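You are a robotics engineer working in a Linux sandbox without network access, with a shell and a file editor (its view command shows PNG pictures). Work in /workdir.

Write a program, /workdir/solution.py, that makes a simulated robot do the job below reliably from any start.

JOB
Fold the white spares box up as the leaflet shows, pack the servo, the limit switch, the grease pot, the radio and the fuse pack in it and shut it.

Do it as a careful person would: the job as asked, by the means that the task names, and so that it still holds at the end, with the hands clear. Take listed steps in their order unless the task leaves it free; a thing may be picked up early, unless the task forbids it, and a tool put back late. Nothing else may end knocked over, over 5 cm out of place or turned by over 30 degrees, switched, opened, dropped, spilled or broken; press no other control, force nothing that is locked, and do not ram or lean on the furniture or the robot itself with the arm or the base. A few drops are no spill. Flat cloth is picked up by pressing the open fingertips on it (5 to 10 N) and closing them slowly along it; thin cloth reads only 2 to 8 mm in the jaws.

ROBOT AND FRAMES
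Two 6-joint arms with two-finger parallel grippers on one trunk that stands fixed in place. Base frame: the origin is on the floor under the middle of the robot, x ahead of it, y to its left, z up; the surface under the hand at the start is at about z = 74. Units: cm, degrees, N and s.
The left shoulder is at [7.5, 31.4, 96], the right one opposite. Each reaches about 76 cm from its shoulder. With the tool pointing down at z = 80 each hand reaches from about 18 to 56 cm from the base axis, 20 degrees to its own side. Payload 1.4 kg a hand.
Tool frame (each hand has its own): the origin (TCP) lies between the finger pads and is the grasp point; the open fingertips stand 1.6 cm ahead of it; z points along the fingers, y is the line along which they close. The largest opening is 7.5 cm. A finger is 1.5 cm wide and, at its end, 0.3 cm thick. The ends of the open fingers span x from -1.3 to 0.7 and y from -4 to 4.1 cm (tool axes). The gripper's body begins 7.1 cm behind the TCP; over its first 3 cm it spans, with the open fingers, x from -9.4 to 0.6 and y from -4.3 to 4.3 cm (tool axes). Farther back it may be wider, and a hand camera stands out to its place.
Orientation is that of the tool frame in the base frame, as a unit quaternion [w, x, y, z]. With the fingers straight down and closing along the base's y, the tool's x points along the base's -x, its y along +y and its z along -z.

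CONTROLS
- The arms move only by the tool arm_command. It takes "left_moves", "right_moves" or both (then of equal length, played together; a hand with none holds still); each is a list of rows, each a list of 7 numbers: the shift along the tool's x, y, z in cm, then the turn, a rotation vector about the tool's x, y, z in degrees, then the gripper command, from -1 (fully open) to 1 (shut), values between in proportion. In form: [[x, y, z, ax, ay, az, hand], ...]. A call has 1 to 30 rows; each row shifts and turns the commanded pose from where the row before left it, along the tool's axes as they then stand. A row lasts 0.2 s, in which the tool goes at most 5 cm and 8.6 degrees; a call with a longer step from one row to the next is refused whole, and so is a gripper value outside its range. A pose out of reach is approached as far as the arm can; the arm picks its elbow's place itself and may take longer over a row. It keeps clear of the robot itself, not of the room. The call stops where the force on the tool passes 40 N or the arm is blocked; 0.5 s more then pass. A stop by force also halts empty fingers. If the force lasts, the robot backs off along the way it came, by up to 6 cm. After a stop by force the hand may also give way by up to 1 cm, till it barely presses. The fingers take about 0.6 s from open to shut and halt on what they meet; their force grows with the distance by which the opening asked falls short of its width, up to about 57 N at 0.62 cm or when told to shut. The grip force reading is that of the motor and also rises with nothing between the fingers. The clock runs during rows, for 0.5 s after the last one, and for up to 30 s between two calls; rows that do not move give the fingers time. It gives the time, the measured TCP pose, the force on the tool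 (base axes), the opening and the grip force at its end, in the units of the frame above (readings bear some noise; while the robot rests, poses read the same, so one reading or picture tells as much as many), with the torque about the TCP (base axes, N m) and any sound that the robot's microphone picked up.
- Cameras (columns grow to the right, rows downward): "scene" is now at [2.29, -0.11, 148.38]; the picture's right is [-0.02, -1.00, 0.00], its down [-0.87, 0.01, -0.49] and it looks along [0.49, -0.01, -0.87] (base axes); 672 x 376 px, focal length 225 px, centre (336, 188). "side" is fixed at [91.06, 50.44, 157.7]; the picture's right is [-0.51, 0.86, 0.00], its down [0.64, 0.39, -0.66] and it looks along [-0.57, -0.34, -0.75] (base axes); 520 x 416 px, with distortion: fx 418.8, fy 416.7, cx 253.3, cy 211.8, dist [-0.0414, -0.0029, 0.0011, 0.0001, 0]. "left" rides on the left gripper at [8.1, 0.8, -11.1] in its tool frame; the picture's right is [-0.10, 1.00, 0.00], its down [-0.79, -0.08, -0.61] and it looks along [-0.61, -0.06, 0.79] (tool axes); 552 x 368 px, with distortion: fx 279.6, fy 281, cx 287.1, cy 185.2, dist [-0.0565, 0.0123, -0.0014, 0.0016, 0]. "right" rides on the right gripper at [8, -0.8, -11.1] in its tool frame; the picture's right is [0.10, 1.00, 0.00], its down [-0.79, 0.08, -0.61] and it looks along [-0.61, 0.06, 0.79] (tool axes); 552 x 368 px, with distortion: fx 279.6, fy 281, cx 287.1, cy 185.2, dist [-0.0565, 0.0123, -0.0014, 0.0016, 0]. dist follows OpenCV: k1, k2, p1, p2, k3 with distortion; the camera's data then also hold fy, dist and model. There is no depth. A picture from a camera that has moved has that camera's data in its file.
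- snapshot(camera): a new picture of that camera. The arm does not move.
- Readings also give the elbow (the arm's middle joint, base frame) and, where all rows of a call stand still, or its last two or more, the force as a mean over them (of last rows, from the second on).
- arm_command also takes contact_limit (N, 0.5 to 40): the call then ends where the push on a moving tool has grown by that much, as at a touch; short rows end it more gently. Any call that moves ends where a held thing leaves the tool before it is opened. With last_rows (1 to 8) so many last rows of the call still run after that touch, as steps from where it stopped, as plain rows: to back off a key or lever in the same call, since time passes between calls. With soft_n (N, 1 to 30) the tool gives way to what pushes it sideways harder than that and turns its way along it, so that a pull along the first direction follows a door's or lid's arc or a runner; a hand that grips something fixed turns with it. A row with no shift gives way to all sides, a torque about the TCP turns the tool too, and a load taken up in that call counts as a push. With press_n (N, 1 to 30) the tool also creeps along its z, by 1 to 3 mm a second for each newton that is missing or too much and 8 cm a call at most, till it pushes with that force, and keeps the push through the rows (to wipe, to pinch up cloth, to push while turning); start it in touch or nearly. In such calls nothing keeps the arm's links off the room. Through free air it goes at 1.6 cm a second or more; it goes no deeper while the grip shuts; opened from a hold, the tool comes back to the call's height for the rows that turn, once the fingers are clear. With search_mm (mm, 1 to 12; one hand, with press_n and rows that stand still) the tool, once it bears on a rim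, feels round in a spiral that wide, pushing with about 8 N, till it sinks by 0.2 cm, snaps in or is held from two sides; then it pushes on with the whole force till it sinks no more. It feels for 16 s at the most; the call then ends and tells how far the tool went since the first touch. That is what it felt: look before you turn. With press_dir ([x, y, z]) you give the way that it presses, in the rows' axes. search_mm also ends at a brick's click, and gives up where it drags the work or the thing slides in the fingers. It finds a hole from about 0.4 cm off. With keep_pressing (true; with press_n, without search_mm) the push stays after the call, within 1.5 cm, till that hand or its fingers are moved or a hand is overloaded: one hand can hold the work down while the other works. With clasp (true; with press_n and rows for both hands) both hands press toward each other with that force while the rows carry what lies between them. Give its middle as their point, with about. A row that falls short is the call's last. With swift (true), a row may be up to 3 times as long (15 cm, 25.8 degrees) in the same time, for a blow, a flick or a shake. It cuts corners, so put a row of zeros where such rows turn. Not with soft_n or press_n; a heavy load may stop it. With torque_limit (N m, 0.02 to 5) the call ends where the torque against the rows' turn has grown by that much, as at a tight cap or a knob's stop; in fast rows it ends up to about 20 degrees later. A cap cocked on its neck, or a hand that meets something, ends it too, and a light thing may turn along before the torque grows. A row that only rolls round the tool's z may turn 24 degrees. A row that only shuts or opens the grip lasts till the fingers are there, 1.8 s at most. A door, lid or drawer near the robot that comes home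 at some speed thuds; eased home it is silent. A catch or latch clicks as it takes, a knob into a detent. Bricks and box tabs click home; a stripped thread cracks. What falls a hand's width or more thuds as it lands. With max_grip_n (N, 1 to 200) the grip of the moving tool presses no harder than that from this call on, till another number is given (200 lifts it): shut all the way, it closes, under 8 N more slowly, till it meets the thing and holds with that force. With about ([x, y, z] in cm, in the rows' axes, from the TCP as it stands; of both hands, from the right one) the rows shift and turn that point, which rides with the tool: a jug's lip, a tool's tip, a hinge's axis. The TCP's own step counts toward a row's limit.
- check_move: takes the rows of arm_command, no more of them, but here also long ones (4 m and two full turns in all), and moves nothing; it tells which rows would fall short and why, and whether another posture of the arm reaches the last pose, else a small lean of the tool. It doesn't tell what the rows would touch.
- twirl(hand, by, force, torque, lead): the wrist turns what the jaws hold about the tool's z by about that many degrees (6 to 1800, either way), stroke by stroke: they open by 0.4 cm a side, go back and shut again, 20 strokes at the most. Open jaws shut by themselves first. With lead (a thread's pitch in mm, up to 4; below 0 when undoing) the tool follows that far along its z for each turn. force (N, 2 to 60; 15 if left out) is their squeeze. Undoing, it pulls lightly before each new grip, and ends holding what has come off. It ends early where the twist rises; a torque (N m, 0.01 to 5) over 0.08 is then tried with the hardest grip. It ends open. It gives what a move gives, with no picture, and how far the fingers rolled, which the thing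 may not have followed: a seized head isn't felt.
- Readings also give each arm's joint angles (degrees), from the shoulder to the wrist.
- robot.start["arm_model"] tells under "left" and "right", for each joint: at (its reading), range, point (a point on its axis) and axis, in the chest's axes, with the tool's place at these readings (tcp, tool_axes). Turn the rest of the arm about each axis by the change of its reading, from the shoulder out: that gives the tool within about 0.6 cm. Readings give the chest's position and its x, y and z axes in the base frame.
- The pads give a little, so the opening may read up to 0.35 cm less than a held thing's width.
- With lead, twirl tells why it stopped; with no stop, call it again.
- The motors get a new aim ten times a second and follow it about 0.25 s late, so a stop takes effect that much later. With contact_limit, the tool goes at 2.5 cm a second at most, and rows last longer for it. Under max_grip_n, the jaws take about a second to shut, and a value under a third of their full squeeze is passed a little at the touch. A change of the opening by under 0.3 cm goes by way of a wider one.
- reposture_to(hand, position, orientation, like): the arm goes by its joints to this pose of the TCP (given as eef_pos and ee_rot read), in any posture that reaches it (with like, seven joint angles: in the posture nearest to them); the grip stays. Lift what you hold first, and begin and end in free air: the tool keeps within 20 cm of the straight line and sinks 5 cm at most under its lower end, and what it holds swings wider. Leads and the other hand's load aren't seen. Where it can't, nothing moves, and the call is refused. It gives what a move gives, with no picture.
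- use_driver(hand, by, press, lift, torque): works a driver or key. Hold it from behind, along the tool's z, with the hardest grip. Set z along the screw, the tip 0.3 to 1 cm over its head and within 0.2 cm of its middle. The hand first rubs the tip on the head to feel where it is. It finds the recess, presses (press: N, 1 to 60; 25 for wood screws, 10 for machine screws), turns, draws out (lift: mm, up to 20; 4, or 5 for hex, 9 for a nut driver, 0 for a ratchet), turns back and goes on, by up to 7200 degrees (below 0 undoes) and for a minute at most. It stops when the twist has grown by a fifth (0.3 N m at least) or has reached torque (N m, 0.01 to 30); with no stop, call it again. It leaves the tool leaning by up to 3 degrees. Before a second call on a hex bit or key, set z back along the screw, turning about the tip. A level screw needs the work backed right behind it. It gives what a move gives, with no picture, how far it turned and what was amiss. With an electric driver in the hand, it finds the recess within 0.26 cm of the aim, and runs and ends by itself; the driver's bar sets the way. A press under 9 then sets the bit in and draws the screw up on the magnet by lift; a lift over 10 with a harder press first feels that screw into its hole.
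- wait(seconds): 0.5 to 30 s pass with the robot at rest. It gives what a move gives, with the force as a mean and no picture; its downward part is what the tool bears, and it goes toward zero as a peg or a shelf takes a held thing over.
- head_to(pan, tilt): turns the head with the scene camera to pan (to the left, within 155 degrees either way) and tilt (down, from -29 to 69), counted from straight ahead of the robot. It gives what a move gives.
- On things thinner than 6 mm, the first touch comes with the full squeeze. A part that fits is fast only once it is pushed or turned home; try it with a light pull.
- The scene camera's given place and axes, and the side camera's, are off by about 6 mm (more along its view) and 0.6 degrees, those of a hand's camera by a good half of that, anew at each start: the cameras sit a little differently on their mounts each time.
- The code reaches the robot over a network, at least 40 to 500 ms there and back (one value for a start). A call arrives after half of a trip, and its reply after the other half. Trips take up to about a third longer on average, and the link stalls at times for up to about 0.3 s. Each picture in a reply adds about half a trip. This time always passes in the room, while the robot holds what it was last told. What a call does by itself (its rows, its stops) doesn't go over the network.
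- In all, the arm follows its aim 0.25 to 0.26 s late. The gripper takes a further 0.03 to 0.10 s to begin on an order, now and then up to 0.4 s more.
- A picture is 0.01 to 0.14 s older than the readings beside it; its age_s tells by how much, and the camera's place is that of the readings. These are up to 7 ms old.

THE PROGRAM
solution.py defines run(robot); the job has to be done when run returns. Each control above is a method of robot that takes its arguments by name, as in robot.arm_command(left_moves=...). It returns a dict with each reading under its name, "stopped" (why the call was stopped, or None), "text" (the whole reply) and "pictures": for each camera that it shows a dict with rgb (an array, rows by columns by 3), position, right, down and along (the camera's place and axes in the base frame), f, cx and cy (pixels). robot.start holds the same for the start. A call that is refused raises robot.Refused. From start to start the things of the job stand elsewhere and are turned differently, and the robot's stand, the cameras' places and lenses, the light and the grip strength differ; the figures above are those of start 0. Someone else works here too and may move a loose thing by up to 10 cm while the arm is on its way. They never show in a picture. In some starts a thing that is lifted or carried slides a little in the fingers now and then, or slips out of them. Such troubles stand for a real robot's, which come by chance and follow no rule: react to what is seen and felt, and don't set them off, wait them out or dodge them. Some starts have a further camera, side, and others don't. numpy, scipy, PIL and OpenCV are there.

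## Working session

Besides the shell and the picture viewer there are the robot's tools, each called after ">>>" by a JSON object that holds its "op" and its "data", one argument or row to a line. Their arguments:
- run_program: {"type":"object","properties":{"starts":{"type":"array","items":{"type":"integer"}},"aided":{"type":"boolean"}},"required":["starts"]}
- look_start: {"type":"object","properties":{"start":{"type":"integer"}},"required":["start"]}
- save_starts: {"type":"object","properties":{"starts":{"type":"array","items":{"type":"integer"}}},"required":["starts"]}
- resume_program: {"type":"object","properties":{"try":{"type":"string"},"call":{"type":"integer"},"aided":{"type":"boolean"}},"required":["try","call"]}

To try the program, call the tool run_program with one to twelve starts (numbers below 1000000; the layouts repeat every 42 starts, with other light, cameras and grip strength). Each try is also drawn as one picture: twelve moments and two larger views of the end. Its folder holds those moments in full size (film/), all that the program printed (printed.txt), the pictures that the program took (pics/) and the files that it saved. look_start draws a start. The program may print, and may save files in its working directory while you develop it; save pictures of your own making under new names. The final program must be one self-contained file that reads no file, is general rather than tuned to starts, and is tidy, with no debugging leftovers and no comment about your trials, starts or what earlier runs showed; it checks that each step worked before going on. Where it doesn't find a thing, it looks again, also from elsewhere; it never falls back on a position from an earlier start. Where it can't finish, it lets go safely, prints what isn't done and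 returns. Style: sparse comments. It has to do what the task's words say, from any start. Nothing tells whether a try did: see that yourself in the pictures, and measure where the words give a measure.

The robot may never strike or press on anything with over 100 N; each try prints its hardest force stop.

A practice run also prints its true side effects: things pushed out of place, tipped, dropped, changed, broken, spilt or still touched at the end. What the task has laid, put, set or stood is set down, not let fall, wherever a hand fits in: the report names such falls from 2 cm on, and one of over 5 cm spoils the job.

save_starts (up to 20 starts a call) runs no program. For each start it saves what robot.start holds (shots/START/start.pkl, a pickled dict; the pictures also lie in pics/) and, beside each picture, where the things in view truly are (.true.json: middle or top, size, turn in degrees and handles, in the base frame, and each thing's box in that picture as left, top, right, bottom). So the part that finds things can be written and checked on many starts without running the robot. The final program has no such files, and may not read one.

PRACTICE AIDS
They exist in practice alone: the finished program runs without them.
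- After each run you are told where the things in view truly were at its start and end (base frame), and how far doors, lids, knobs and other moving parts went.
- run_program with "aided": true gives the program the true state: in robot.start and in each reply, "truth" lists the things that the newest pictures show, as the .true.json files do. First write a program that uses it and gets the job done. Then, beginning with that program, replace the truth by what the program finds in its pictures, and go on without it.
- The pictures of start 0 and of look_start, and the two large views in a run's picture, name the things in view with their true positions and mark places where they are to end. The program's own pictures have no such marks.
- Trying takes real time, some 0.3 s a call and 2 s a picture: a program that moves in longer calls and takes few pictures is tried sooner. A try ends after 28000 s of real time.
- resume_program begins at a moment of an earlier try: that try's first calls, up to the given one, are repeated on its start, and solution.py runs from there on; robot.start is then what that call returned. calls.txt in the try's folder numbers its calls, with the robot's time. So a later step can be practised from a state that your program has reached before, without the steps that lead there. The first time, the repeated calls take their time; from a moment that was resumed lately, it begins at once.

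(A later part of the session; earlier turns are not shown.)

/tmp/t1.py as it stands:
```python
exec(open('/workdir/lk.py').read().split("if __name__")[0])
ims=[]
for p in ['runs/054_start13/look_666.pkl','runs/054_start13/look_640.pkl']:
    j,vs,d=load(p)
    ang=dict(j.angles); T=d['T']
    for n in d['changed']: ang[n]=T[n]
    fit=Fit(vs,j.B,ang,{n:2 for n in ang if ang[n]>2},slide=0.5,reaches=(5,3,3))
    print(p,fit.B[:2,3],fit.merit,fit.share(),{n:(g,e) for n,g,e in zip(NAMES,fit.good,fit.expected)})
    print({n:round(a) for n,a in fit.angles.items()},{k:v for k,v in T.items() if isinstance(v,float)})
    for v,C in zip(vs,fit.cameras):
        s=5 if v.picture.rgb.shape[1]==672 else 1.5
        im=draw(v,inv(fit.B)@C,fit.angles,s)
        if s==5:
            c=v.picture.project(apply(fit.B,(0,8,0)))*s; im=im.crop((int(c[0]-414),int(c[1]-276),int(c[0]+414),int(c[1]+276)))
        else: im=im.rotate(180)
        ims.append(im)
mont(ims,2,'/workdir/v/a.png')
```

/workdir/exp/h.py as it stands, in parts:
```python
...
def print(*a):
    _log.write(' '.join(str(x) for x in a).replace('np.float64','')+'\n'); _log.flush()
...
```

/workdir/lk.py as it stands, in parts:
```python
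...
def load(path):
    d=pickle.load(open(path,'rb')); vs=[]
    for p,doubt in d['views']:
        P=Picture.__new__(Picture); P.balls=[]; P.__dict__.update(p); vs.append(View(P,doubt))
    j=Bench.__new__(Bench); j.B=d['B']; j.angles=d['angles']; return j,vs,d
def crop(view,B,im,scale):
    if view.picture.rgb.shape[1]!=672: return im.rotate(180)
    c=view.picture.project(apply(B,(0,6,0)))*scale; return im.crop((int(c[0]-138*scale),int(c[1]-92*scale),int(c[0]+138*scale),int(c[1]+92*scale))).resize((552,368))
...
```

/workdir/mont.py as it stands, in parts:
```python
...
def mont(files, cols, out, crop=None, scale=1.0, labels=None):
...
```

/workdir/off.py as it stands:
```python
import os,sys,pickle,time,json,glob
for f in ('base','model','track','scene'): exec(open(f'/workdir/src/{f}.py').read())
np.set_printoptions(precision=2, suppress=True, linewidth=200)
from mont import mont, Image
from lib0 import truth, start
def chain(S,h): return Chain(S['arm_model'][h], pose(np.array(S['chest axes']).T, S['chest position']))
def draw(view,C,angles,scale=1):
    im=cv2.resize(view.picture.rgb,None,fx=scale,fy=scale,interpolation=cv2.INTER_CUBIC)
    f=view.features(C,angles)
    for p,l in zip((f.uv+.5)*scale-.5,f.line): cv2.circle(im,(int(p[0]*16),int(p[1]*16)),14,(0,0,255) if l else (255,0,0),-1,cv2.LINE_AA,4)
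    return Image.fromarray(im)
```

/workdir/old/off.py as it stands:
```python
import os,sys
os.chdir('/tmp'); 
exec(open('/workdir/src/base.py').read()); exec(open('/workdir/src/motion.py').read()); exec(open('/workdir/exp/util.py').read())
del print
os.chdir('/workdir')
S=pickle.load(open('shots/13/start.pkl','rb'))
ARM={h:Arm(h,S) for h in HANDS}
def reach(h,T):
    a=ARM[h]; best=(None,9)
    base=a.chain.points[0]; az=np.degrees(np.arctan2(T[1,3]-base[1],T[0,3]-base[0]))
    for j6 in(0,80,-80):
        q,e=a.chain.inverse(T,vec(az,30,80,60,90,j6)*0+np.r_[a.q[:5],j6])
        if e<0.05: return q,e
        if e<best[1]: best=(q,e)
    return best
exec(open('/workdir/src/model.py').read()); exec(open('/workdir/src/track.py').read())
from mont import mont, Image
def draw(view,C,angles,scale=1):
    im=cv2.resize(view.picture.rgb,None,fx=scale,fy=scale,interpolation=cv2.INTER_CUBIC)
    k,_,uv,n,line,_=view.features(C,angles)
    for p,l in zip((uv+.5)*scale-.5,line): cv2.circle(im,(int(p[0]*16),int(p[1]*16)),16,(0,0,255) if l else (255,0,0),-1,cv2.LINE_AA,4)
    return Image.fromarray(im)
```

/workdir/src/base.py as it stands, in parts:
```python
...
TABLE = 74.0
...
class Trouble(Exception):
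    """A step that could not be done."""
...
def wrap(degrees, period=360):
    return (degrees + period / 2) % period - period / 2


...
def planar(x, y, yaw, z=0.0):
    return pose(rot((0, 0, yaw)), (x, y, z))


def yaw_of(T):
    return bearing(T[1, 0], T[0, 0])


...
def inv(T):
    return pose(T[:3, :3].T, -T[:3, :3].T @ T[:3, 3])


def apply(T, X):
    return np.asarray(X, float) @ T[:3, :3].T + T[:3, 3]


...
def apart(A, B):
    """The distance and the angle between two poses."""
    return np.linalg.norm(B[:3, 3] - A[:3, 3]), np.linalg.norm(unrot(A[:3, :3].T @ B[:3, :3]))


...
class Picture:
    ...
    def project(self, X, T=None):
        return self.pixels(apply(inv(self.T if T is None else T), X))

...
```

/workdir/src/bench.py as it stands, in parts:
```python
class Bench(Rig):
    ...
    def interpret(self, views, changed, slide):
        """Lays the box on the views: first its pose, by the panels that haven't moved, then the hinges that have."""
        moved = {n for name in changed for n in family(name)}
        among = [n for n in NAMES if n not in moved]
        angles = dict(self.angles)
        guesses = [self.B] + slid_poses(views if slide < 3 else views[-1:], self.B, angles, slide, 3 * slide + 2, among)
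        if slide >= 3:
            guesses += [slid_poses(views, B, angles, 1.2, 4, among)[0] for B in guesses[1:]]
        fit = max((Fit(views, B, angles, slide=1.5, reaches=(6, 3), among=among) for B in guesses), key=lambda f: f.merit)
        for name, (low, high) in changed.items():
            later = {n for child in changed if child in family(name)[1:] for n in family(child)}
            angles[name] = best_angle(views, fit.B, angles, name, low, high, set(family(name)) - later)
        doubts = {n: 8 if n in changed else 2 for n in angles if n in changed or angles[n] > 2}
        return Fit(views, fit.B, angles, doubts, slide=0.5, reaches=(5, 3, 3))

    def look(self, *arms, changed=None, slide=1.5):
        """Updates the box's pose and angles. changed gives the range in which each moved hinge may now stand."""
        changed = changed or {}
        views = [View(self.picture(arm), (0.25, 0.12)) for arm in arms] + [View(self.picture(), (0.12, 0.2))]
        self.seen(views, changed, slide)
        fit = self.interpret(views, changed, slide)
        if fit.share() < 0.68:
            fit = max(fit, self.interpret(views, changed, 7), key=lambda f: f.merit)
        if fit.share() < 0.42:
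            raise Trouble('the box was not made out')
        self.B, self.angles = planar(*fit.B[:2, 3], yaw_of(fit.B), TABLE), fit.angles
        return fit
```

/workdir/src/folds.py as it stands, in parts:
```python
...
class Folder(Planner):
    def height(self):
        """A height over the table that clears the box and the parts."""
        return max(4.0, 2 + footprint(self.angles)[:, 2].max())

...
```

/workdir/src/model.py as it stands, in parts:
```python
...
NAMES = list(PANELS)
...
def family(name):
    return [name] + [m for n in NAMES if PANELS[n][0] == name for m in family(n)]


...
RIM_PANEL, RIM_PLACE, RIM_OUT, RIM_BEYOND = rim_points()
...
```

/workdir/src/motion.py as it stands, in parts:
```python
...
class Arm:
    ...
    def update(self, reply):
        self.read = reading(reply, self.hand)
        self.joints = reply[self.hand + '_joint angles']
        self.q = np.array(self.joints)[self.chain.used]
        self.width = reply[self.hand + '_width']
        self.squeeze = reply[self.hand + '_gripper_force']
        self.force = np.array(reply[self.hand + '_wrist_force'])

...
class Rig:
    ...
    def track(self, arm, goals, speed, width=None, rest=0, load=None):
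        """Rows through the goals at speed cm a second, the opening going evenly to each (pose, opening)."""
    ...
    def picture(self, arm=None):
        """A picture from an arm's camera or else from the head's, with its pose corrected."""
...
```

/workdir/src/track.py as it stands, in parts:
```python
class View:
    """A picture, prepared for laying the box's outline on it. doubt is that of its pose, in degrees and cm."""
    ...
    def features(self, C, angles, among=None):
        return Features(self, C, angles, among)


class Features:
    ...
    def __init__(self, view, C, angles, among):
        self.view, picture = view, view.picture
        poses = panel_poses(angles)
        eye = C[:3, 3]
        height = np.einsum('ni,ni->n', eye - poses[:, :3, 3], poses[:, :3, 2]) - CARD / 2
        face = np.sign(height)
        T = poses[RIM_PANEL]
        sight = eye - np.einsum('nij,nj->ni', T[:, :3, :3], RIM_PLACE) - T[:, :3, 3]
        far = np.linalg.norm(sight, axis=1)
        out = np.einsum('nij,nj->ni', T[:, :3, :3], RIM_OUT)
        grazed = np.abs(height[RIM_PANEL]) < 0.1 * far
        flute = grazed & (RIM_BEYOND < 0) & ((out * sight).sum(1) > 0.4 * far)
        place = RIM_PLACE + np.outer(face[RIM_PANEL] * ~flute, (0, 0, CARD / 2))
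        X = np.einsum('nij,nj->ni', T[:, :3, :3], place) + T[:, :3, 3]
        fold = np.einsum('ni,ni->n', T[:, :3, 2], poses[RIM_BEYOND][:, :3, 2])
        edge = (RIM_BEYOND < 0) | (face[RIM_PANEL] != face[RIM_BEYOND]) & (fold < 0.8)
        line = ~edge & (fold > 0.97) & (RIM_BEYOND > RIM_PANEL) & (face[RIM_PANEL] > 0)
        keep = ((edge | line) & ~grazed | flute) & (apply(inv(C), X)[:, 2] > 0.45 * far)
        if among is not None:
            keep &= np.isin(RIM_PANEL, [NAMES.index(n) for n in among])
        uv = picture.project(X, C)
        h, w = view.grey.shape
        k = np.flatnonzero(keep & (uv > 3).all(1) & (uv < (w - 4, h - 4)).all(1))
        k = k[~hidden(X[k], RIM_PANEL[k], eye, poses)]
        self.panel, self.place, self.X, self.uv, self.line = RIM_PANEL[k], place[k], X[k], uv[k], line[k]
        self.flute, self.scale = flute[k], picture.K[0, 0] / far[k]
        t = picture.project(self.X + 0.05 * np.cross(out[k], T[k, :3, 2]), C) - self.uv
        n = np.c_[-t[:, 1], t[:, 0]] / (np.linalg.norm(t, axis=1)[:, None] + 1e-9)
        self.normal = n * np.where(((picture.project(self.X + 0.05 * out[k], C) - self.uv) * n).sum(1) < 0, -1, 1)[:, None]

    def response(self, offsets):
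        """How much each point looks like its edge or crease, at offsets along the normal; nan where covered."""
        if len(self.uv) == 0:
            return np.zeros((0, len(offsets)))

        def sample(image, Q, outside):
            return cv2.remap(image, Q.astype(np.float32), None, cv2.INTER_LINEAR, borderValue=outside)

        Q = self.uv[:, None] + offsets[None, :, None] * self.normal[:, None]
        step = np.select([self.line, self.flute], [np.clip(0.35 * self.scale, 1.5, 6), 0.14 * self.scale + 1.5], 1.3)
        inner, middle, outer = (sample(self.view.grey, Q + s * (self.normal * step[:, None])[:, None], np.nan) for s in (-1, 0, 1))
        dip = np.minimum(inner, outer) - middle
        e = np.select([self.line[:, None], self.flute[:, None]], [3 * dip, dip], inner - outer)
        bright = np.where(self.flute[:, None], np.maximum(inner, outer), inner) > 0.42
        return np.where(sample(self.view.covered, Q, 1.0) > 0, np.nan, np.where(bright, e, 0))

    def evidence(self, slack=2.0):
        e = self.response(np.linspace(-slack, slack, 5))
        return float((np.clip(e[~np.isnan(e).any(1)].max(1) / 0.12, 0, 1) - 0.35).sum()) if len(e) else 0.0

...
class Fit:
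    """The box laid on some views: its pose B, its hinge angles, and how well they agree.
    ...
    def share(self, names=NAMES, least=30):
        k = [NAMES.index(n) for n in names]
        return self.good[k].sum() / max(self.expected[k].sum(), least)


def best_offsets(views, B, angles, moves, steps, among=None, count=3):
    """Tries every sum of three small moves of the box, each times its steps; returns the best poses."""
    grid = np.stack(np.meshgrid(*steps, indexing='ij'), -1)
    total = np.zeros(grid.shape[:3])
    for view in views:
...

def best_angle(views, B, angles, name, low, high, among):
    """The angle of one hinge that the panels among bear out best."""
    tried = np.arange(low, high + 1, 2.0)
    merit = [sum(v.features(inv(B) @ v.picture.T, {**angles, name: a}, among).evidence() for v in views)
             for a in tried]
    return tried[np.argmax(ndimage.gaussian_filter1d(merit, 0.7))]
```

View /workdir/v/a.png

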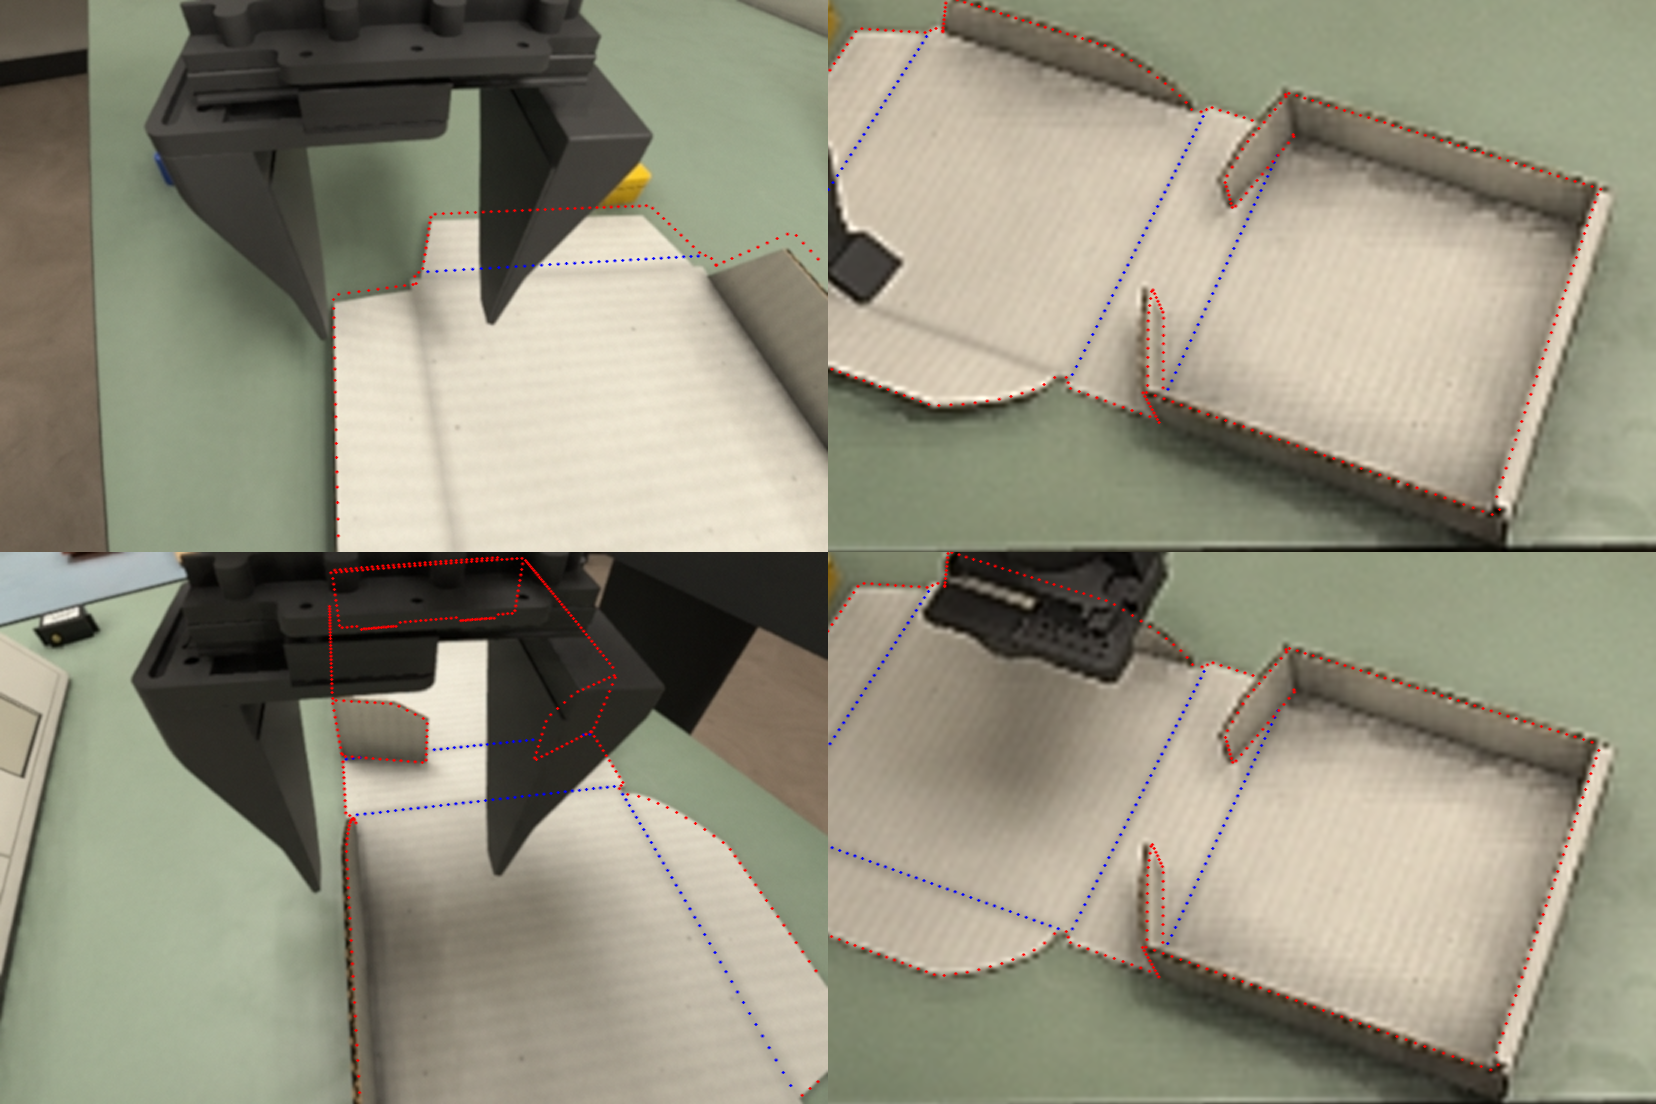

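```bash
cd /workdir && ls runs/*/look_*.pkl | wc -l; ls runs/*/look_*.pkl | cut -d/ -f2 | uniq -c; python3 - <<'EOF'
import re
s=open('/workdir/src/track.py').read()
old=s[s.index("        grazed = np.abs(height"):s.index("        place = RIM_PLACE + np.outer")]
new='''        grazed = np.abs(height[RIM_PANEL]) < 0.1 * far
        shaded = face[RIM_PANEL] * T[:, 2, 2] < 0.6
        flute = (grazed | shaded) & (RIM_BEYOND < 0) & ((out * sight).sum(1) > 0.4 * far)
'''
s=s.replace(old,new)
s=s.replace("self.flute, self.scale = flute[k], picture.K[0, 0] / far[k]","self.flute, self.shaded, self.scale = flute[k], shaded[k], picture.K[0, 0] / far[k]")
old=s[s.index("        step = np.select([self.line"):s.index("    def evidence")]
new='''        step = np.select([self.line, self.flute], [np.clip(0.35 * self.scale, 1.5, 6), 0.14 * self.scale + 1.2], 1.3)
        inner, middle, outer = (sample(self.view.grey, Q + s * (self.normal * step[:, None])[:, None], np.nan) for s in (-1, 0, 1))
        e = np.select([self.line[:, None], self.flute[:, None], self.shaded[:, None]],
                      [3 * (np.minimum(inner, outer) - middle), 0.8 * (inner + outer - 2 * middle), np.abs(inner - outer)],
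                      inner - outer)
        bright = np.where((self.flute | self.shaded)[:, None], np.maximum(inner, outer), inner) > 0.42
        return np.where(sample(self.view.covered, Q, 1.0) > 0, np.nan, np.where(bright, e, 0))

'''
s=s.replace(old,new)
open('/workdir/src/track.py','w').write(s)
EOF
python3 /tmp/t1.py | sed 's/np.int64//g'
```

```text
121
      7 026_start13
      1 027_start13
      8 028_start13
     11 029_start13
     13 030_start13
      5 031_start13
      2 032_start13
      8 033_start13
      9 034_start13
      3 035_start13
      3 036_start13
      1 037_start13
      3 038_start13
      8 039_start13
      1 040_start13
      6 041_start13
      1 042_start13
      1 043_start13
      1 044_start13
      1 045_start13
      1 046_start13
      1 051_start13
     10 053_start13
     16 054_start13
runs/054_start13/look_666.pkl [32.21  3.32] 164.95000000000002 0.7806788511749347 {'floor': ((0), (0)), 'front': ((0), (0)), 'roll': ((35), (35)), 'inner': ((0), (0)), 'back': ((18), (18)), 'lid': ((8), (14)), 'flap': ((32), (50)), 'side+': ((40), (41)), 'front ear+': ((0), (0)), 'back ear+': ((20), (31)), 'wing+': ((35), (55)), 'side-': ((34), (39)), 'front ear-': ((0), (0)), 'back ear-': ((20), (29)), 'wing-': ((57), (71))}
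{'front': 89, 'roll': 180, 'back': 0, 'lid': 0, 'flap': 0, 'side+': 90, 'front ear+': 90, 'back ear+': 75, 'wing+': 87, 'side-': 88, 'front ear-': 90, 'back ear-': 65, 'wing-': 22} {'front ear-': 89.6, 'top': 77.9, 'inner': 101.0, 'front': 89.6, 'side-': 88.8, 'flap': 0.8, 'front ear+': 89.6, 'lid': 0.0, 'wing+': 86.5, 'wing-': 21.8, 'back': -0.1, 'back ear+': 74.7, 'back ear-': 64.1, 'side+': 90.7, 'roll': 178.9}
runs/054_start13/look_640.pkl [32.44  3.39] 219.75 0.8795180722891566 {'floor': ((0), (0)), 'front': ((0), (0)), 'roll': ((36), (36)), 'inner': ((0), (0)), 'back': ((33), (34)), 'lid': ((7), (9)), 'flap': ((47), (47)), 'side+': ((40), (42)), 'front ear+': ((0), (0)), 'back ear+': ((49), (69)), 'wing+': ((30), (38)), 'side-': ((35), (39)), 'front ear-': ((0), (0)), 'back ear-': ((21), (29)), 'wing-': ((67), (72))}
{'front': 89, 'roll': 180, 'back': 0, 'lid': 0, 'flap': 0, 'side+': 91, 'front ear+': 90, 'back ear+': 75, 'wing+': 87, 'side-': 87, 'front ear-': 90, 'back ear-': 65, 'wing-': 0} {'front ear-': 89.6, 'top': 77.9, 'inner': 101.0, 'front': 89.6, 'side-': 88.8, 'flap': 0.8, 'front ear+': 89.6, 'lid': 0.1, 'wing+': 86.5, 'wing-': 0.9, 'back': -0.1, 'back ear+': 74.7, 'back ear-': 64.1, 'side+': 90.7, 'roll': 178.9}
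```

```bash
cd /workdir && cat > ev.py <<'EOF'
import os; os.environ['OMP_NUM_THREADS']='1'; os.environ['OPENBLAS_NUM_THREADS']='1'
exec(open('/workdir/lk.py').read().split("if __name__")[0])
from multiprocessing import Pool
cv2.setNumThreads(1)
def one(p):
    j,vs,d=load(p); t=time.time(); T=d['T']; fresh=d.get('fresh',T)
    fit=j.make_out(vs,d['changed'],d['slide'])
    e=np.r_[fit.B[:2,3]-T['box'][0][:2],wrap(yaw_of(fit.B)-T['box'][1])] if 'box' in T else np.zeros(3)
    bad={n:(round(a),round(T[n])) for n,a in fit.angles.items() if n in T and n in fresh and abs(a-T[n])>5}
    return p,e,bad,fit.share(),time.time()-t,{n:(round(fit.angles[n]),round(T.get(n,-99)),round(fit.share(family(n),12),2)) for n in d['changed']},len(vs)
if __name__=='__main__':
    paths=sorted(sum([glob.glob(a) for a in sys.argv[1:] if a!='-a'],[]))
    with Pool(2) as P: R=P.map(one,paths)
    for run in sorted({r[0].split('/')[-2] for r in R}):
        rs=[r for r in R if r[0].split('/')[-2]==run]
        bias=np.median([r[1] for r in R if r[0].split('/')[-2].split('_')[1]==run.split('_')[1]],0)
        for p,e,bad,share,t,ch,n in rs:
            e=e-bias
            if '-a' in sys.argv or bad or share<0.62 or np.abs(e[:2]).max()>0.4 or abs(e[2])>1.8: print(p[5:],n,e.round(1),'share %.2f %.1fs'%(share,t),ch,'BAD '+str(bad) if bad else '')
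    print(len(R),'looks; share pct',np.percentile([r[3] for r in R],(0,10,50)),'time',np.percentile([r[4] for r in R],(50,100)))
EOF
python3 - <<'EOF'
s=open('/workdir/src/bench.py').read()
old=s[s.index("    def look(self"):]
new='''    def make_out(self, views, changed, slide):
        fit = self.interpret(views, changed, slide)
        if fit.share() < 0.7:
            fit = max(fit, self.interpret(views, changed, 7), key=lambda f: f.merit - 5 * apart(f.B, self.B)[0])
        return fit

    def look(self, *arms, changed=None, slide=1.5):
        """Updates the box's pose and angles. changed gives the range in which each moved hinge may now stand."""
        changed = changed or {}
        views = [View(self.picture(arm), (0.25, 0.12)) for arm in arms] + [View(self.picture(), (0.12, 0.2))]
        self.seen(views, changed, slide)
        fit = self.make_out(views, changed, slide)
        if fit.share() < 0.42:
            raise Trouble('the box was not made out')
        self.B, self.angles = planar(*fit.B[:2, 3], yaw_of(fit.B), TABLE), fit.angles
        return fit
'''
open('/workdir/src/bench.py','w').write(s.replace(old,new))
EOF
time python3 ev.py 'runs/*/look_*.pkl'
```

```text
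026_start13/look_168.pkl 2 [ 0.1  0.4 -0.2] share 0.66 0.7s {'back ear-': (67, 67, np.float64(1.0))} 
027_start13/look_159.pkl 2 [-0.2 -0.1 -0.4] share 0.71 0.6s {'side+': (44, 27, np.float64(0.32)), 'side-': (67, 69, np.float64(0.92))} BAD {'side+': (44, 27)}
029_start13/look_174.pkl 2 [-0.  -0.  -0.5] share 0.77 0.2s {'side+': (117, 69, np.float64(0.55))} BAD {'side+': (117, 69)}
030_start13/look_174.pkl 2 [-0.1 -0.  -0.3] share 0.77 0.2s {'side+': (117, 69, np.float64(0.55))} BAD {'side+': (117, 69)}
030_start13/look_251.pkl 2 [0.1 0.5 0.5] share 0.91 0.2s {} 
030_start13/look_344.pkl 2 [-0.1  0.1 -0.4] share 0.83 0.4s {'front': (12, 0, np.float64(0.8)), 'roll': (-13, 4, np.float64(0.89)), 'front ear+': (94, 65, np.float64(0.6)), 'front ear-': (66, 64, np.float64(0.91))} BAD {'front': (12, 0), 'roll': (-13, 4)}
030_start13/look_365.pkl 2 [ 0.3 -0.  -0. ] share 0.64 1.0s {'front': (94, 0, np.float64(0.38)), 'roll': (192, 4, np.float64(0.38)), 'side+': (71, 69, np.float64(0.59)), 'side-': (63, 68, np.float64(0.79))} BAD {'front': (94, 0), 'roll': (192, 4), 'front ear+': (99, 65)}
031_start13/look_255.pkl 2 [0.2 0.5 0.6] share 0.87 0.2s {} 
031_start13/look_316.pkl 2 [ 0.1 -0.  -0.2] share 0.69 1.0s {'front': (29, 43, np.float64(0.58)), 'roll': (58, 41, np.float64(0.66)), 'front ear+': (66, 66, np.float64(0.59)), 'front ear-': (63, 64, np.float64(0.82))} BAD {'front': (29, 43), 'roll': (58, 41), 'side+': (69, 63)}
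032_start13/look_349.pkl 2 [ 0.2  0.1 -0. ] share 0.76 0.6s {'front': (61, 69, np.float64(0.78)), 'roll': (78, 61, np.float64(0.77)), 'side+': (59, 63, np.float64(0.47)), 'side-': (53, 57, np.float64(0.74))} BAD {'front': (61, 69), 'roll': (78, 61), 'front ear+': (66, 87), 'front ear-': (64, 87)}
033_start13/look_244.pkl 2 [  5.3  -0.7 -14.2] share 0.38 0.7s {'side+': (83, 59, np.float64(0.15))} BAD {'side+': (83, 59)}
033_start13/look_254.pkl 2 [13.6  9.4 38. ] share 0.21 0.7s {'side+': (68, 59, np.float64(0.0))} 
033_start13/look_262.pkl 2 [13.4  9.4 37.6] share 0.19 0.7s {'side+': (46, 59, np.float64(0.0))} 
034_start13/look_174.pkl 2 [-0.1  0.1 -0.1] share 0.77 0.3s {'side+': (118, 69, np.float64(0.55))} BAD {'side+': (118, 69)}
035_start13/look_174.pkl 2 [-0.1 -0.  -0.1] share 0.76 0.3s {'side+': (117, 69, np.float64(0.55))} BAD {'side+': (117, 69)}
036_start13/look_175.pkl 2 [-0.1  0.   0. ] share 0.78 0.3s {'side+': (118, 70, np.float64(0.57))} BAD {'side+': (118, 70)}
039_start13/look_268.pkl 2 [ 0.3 -0.3  0.2] share 0.72 0.2s {} BAD {'front ear-': (3, 77)}
039_start13/look_282.pkl 2 [-0.6  4.7  7.6] share 0.15 0.8s {'back ear-': (3, 64, np.float64(0.19))} BAD {'front ear-': (2, 77), 'back ear-': (3, 64)}
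039_start13/look_295.pkl 2 [-0.2  0.1  0.2] share 0.80 0.7s {'front ear+': (91, 67, np.float64(0.36))} BAD {'front ear+': (91, 67), 'front ear-': (2, 77)}
041_start13/look_320.pkl 2 [-0.1  0.1  0.3] share 0.89 0.2s {'roll': (7, 13, np.float64(0.74))} BAD {'roll': (7, 13)}
041_start13/look_341.pkl 2 [-0.1  0.2  0.1] share 0.88 0.2s {'roll': (11, 17, np.float64(0.82))} BAD {'roll': (11, 17)}
041_start13/look_381.pkl 2 [-0.  -0.   0.2] share 0.68 1.1s {'front': (24, 41, np.float64(0.51)), 'roll': (85, 38, np.float64(0.54)), 'front ear+': (74, 73, np.float64(0.84)), 'front ear-': (78, 78, np.float64(0.78))} BAD {'front': (24, 41), 'roll': (85, 38), 'side+': (81, 75)}
041_start13/look_411.pkl 2 [0.2 0.1 0.3] share 0.63 1.2s {'front': (90, 53, np.float64(0.36)), 'roll': (-1, 32, np.float64(0.3)), 'side+': (75, 72, np.float64(0.85)), 'side-': (70, 74, np.float64(0.71))} BAD {'front': (90, 53), 'roll': (-1, 32), 'front ear-': (88, 78)}
053_start13/look_518.pkl 1 [ 0.7 -0.1  1.3] share 0.70 0.1s {} 
053_start13/look_528.pkl 2 [-0.8  0.2 -1.7] share 0.68 0.5s {} BAD {'side-': (76, 89), 'front ear-': (78, 90)}
053_start13/look_553.pkl 2 [ 0.3 -0.1  1. ] share 0.65 0.6s {'wing+': (21, 21, np.float64(0.89))} BAD {'side+': (75, 89)}
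053_start13/look_563.pkl 2 [ 0.4 -0.1  0.5] share 0.69 0.7s {'wing+': (23, 23, np.float64(0.97))} BAD {'side+': (75, 89)}
053_start13/look_572.pkl 2 [ 0.2 -0.1  0.1] share 0.73 0.3s {'wing+': (25, 26, np.float64(0.99))} BAD {'side+': (75, 89)}
053_start13/look_583.pkl 2 [ 0.2 -0.   0.5] share 0.59 0.7s {'wing+': (116, 71, np.float64(0.44))} BAD {'side+': (75, 89), 'wing+': (116, 71)}
053_start13/look_607.pkl 2 [ 0.3 -0.   0.9] share 0.72 0.3s {'wing+': (59, 57, np.float64(0.97))} BAD {'side+': (75, 89)}
053_start13/look_617.pkl 2 [0.2 0.  0.9] share 0.60 0.6s {'wing+': (117, 56, np.float64(0.53))} BAD {'side+': (74, 89), 'wing+': (117, 56)}
053_start13/look_626.pkl 2 [ 0.3 -0.   0.7] share 0.58 0.7s {'wing+': (117, 55, np.float64(0.53))} BAD {'side+': (74, 89), 'wing+': (117, 55)}
053_start13/look_635.pkl 2 [ 0.2 -0.   0.8] share 0.57 0.7s {'wing+': (118, 54, np.float64(0.57))} BAD {'side+': (74, 89), 'wing+': (118, 54)}
054_start13/look_595.pkl 2 [-0.1  0.1 -0.4] share 0.77 0.3s {'wing+': (115, 71, np.float64(0.46))} BAD {'wing+': (115, 71)}
054_start13/look_676.pkl 2 [-0.3 -0.  -0.3] share 0.91 0.3s {'wing-': (25, 18, np.float64(0.94))} BAD {'wing-': (25, 18)}
054_start13/look_686.pkl 2 [-0.3 -0.  -0.4] share 0.90 0.3s {'wing-': (24, 18, np.float64(0.94))} BAD {'wing-': (24, 18)}
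054_start13/look_696.pkl 2 [-0.3 -0.1 -0.3] share 0.88 0.3s {'wing-': (23, 17, np.float64(0.93))} BAD {'wing-': (23, 17)}
054_start13/look_707.pkl 2 [-0.3 -0.1  0.1] share 0.92 0.3s {'wing-': (23, 17, np.float64(0.96))} BAD {'wing-': (23, 17)}
054_start13/look_720.pkl 2 [-0.  0. -0.] share 0.82 0.3s {'wing-': (26, 17, np.float64(0.89))} BAD {'wing-': (26, 17)}
054_start13/look_753.pkl 2 [-0.1 -0.  -0.3] share 0.74 0.3s {'wing-': (-4, 18, np.float64(0.33))} BAD {'wing-': (-4, 18)}
121 looks; share pct [0.15 0.66 0.87] time [0.26 1.21]
real	0m20.619s
user	0m39.348s
sys	0m0.399s
```

```bash
cd /workdir && cat > /tmp/t2.py <<'EOF'
exec(open('/workdir/lk.py').read().split("if __name__")[0])
ims=[]
for p in sys.argv[1:]:
    j,vs,d=load(p); T=d['T']
    n=list(d['changed'])[0]
    ang=dict(j.angles)
    for m in d['changed']: ang[m]=T[m]
    fit=Fit(vs,j.B,ang,{n:2 for n in ang if ang[n]>2},slide=0.5,reaches=(7,5,3,3))
    print(p,T[n],fit.angles[n],fit.merit,fit.share(),fit.share(family(n),12))
    for v in vs: print([(a,round(v.features(inv(fit.B)@v.picture.T,{**ang,n:a},family(n)).evidence())) for a in range(40,126,4)])
    for v,C in zip(vs,fit.cameras):
        s=5 if v.picture.rgb.shape[1]==672 else 1.5
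        im=draw(v,inv(fit.B)@C,fit.angles,s)
        if s==5:
            c=v.picture.project(apply(fit.B,(0,8,0)))*s; im=im.crop((int(c[0]-414),int(c[1]-276),int(c[0]+414),int(c[1]+276)))
        else: im=im.rotate(180)
        ims.append(im)
mont(ims,2,'/workdir/v/a.png',scale=0.85)
EOF
python3 /tmp/t2.py runs/036_start13/look_175.pkl runs/054_start13/look_595.pkl
```

```text
runs/036_start13/look_175.pkl 69.7 68.64276931650294 255.25 0.8989247311827957 0.8214285714285714
[(40, -11), (44, -10), (48, -9), (52, -7), (56, 4), (60, 8), (64, 9), (68, 9), (72, -2), (76, 0), (80, 22), (84, -13), (88, -9), (92, 3), (96, 5), (100, 4), (104, 3), (108, 4), (112, 6), (116, 7), (120, 9), (124, 8)]
[(40, 17), (44, 22), (48, 28), (52, 33), (56, 51), (60, 50), (64, 50), (68, 52), (72, 54), (76, 55), (80, 32), (84, 11), (88, 11), (92, 13), (96, 7), (100, 5), (104, 6), (108, 34), (112, 63), (116, 39), (120, 38), (124, 38)]
runs/054_start13/look_595.pkl 70.6 70.30680858944443 215.70000000000002 0.8660287081339713 0.8095238095238095
[(40, -8), (44, -8), (48, -8), (52, -8), (56, -5), (60, -5), (64, -5), (68, 9), (72, 12), (76, -5), (80, -2), (84, 6), (88, -5), (92, 1), (96, -2), (100, -3), (104, -3), (108, -1), (112, -3), (116, -3), (120, -2), (124, -3)]
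[(40, -2), (44, -2), (48, -1), (52, -2), (56, 3), (60, 3), (64, 3), (68, 3), (72, 4), (76, 4), (80, 6), (84, 2), (88, -1), (92, 0), (96, 1), (100, 5), (104, 11), (108, 15), (112, 12), (116, 12), (120, 11), (124, 26)]
```

View /workdir/v/a.png

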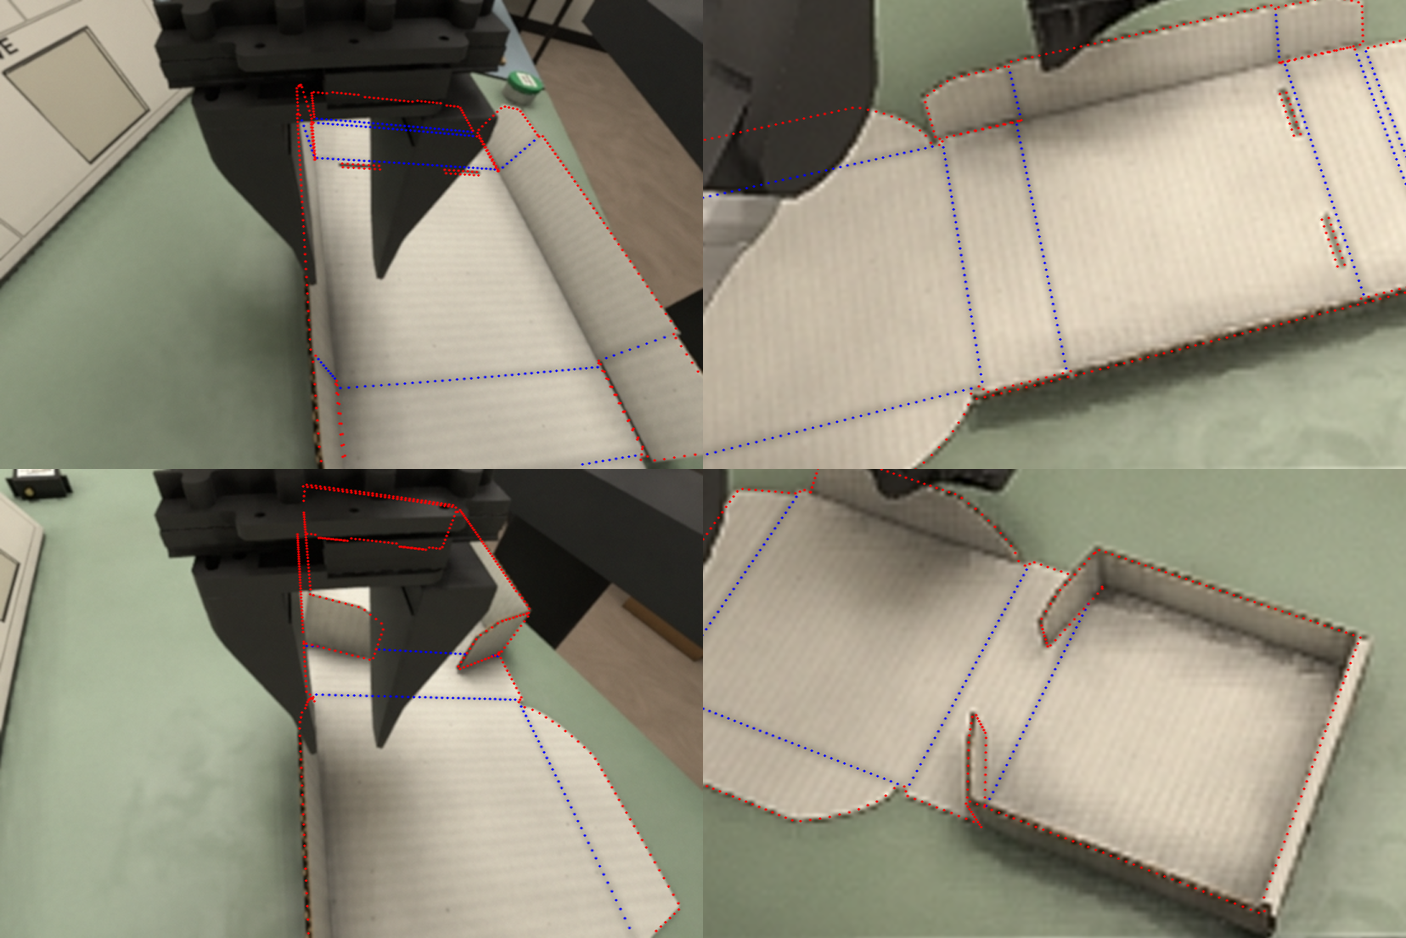

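```bash
cd /workdir && python3 - <<'EOF'
s=open('/workdir/src/track.py').read()
old=s[s.index("def best_angle("):]
new='''def likely_angles(views, B, angles, ranges, count=4):
    """The sets of angles that the views bear out best, within the ranges of a hinge or of two in a row."""
    among = family(next(iter(ranges)))
    steps = [np.arange(low, high + 1, 2.0 if len(ranges) == 1 else 5.0) for low, high in ranges.values()]
    tried = [{**angles, **dict(zip(ranges, values))} for values in itertools.product(*steps)]
    merit = [sum(v.features(inv(B) @ v.picture.T, a, among).evidence(1 + len(ranges)) for v in views) for a in tried]
    merit = ndimage.gaussian_filter(np.reshape(merit, [len(s) for s in steps]), 0.7 / len(ranges))
    peaks = np.flatnonzero(merit == ndimage.maximum_filter(merit, 3))
    return [tried[i] for i in peaks[np.argsort(-merit.ravel()[peaks])][:count]]
'''
open('/workdir/src/track.py','w').write(s.replace(old,new))
s=open('/workdir/src/bench.py').read()
old=s[s.index("        for name, (low, high) in changed.items():"):s.index("    def make_out")]
new='''        doubts = {n: 8 if n in changed else 2.5 for n in angles if n in changed or angles[n] > 2}
        options = likely_angles(views, fit.B, angles, changed) if changed else [angles]
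        return max((Fit(views, fit.B, a, doubts, slide=0.5, reaches=(5, 3, 3)) for a in options), key=lambda f: f.worth(changed))

'''
open('/workdir/src/bench.py','w').write(s.replace(old,new))
s=open('/workdir/src/track.py').read()
s=s.replace('''        return self.good[k].sum() / max(self.expected[k].sum(), least)
''','''        return self.good[k].sum() / max(self.expected[k].sum(), least)

    def worth(self, changed):
        """The merit, with what the moved panels leave unexplained counted more heavily."""
        k = [NAMES.index(n) for n in NAMES if any(n in family(name) for name in changed)]
        return self.merit - 0.6 * (self.expected - self.good)[k].sum()
''')
open('/workdir/src/track.py','w').write(s)
s=open('/workdir/ev.py').read()
s=s.replace("    fit=j.make_out(","    if len(d['changed'])>1:\n        keep=('front','roll') if 'front' in d['changed'] else list(d['changed'])[:1]\n        j.angles.update({n:T[n] for n in d['changed'] if n not in keep}); d['changed']={n:d['changed'][n] for n in keep}\n    if '053' in p: j.angles.update({n:T[n] for n in ('side+','side-','front ear+','front ear-')})\n    if '039' in p and 'front ear-' not in d['changed']: j.angles['front ear-']=T['front ear-']\n    fit=j.make_out(").replace("round(fit.share(family(n),12),2)","float(round(fit.share(family(n),12),2))")
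open('/workdir/ev.py','w').write(s)
EOF
time python3 ev.py 'runs/*/look_*.pkl'
```

```text
027_start13/look_159.pkl 2 [-0.2 -0.1 -0.5] share 0.72 0.7s {'side+': (116, 27, 0.45)} BAD {'side+': (116, 27)}
030_start13/look_251.pkl 2 [0.1 0.5 0.5] share 0.91 0.2s {} 
030_start13/look_365.pkl 2 [ 0.1  0.  -0.2] share 0.70 2.9s {'front': (40, 0, 0.34), 'roll': (179, 4, 0.37)} BAD {'front': (40, 0), 'roll': (179, 4), 'front ear+': (99, 65)}
031_start13/look_255.pkl 2 [0.2 0.4 0.6] share 0.87 0.2s {} 
031_start13/look_316.pkl 2 [-0. -0.  0.] share 0.80 1.4s {'front': (37, 43, 0.83), 'roll': (49, 41, 0.9)} BAD {'front': (37, 43), 'roll': (49, 41), 'side+': (69, 63)}
032_start13/look_349.pkl 2 [ 0.1  0.1 -0.1] share 0.74 2.4s {'front': (60, 69, 0.58), 'roll': (83, 61, 0.56)} BAD {'front': (60, 69), 'roll': (83, 61), 'front ear+': (66, 87), 'front ear-': (64, 87)}
033_start13/look_178.pkl 2 [0.2 0.1 0.3] share 0.84 0.4s {'side+': (14, 43, 0.69)} BAD {'side+': (14, 43)}
033_start13/look_244.pkl 2 [  5.3  -0.7 -14.1] share 0.39 0.9s {'side+': (76, 59, 0.13)} BAD {'side+': (76, 59)}
033_start13/look_254.pkl 2 [13.6  9.4 38.2] share 0.21 0.9s {'side+': (61, 59, 0.02)} 
033_start13/look_262.pkl 2 [13.4  9.4 37.6] share 0.20 0.9s {'side+': (62, 59, 0.04)} 
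039_start13/look_282.pkl 2 [-0.4  4.5  8. ] share 0.10 1.0s {'back ear-': (38, 64, 0.0)} BAD {'back ear-': (38, 64)}
041_start13/look_320.pkl 2 [-0.1  0.1  0.3] share 0.89 0.3s {'roll': (7, 13, 0.78)} BAD {'roll': (7, 13)}
041_start13/look_341.pkl 2 [-0.1  0.2  0.1] share 0.88 0.2s {'roll': (11, 17, 0.8)} BAD {'roll': (11, 17)}
041_start13/look_381.pkl 2 [-0.  -0.   0.4] share 0.79 1.4s {'front': (36, 41, 0.8), 'roll': (45, 38, 0.9)} BAD {'roll': (45, 38), 'side+': (81, 75)}
041_start13/look_411.pkl 2 [-0.   0.1  0.2] share 0.71 2.5s {'front': (54, 53, 0.78), 'roll': (30, 32, 0.95)} BAD {'front ear-': (86, 78)}
054_start13/look_676.pkl 2 [-0.3 -0.1 -0.3] share 0.92 0.4s {'wing-': (24, 18, 0.96)} BAD {'wing-': (24, 18)}
054_start13/look_686.pkl 2 [-0.3 -0.  -0.3] share 0.91 0.4s {'wing-': (24, 18, 0.96)} BAD {'wing-': (24, 18)}
054_start13/look_696.pkl 2 [-0.3 -0.1 -0.2] share 0.92 0.4s {'wing-': (24, 17, 0.94)} BAD {'wing-': (24, 17)}
054_start13/look_707.pkl 2 [-0.3 -0.1  0.1] share 0.92 0.4s {'wing-': (23, 17, 0.96)} BAD {'wing-': (23, 17)}
054_start13/look_720.pkl 2 [ 0.  -0.  -0.1] share 0.84 0.5s {'wing-': (22, 17, 1.0)} BAD {'wing-': (22, 17)}
054_start13/look_753.pkl 2 [-0.1 -0.1 -0.1] share 0.83 0.4s {'wing-': (23, 18, 1.0)} BAD {'wing-': (23, 18)}
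121 looks; share pct [0.1  0.74 0.89] time [0.37 2.93]
real	0m27.413s
user	0m53.065s
sys	0m0.238s
```

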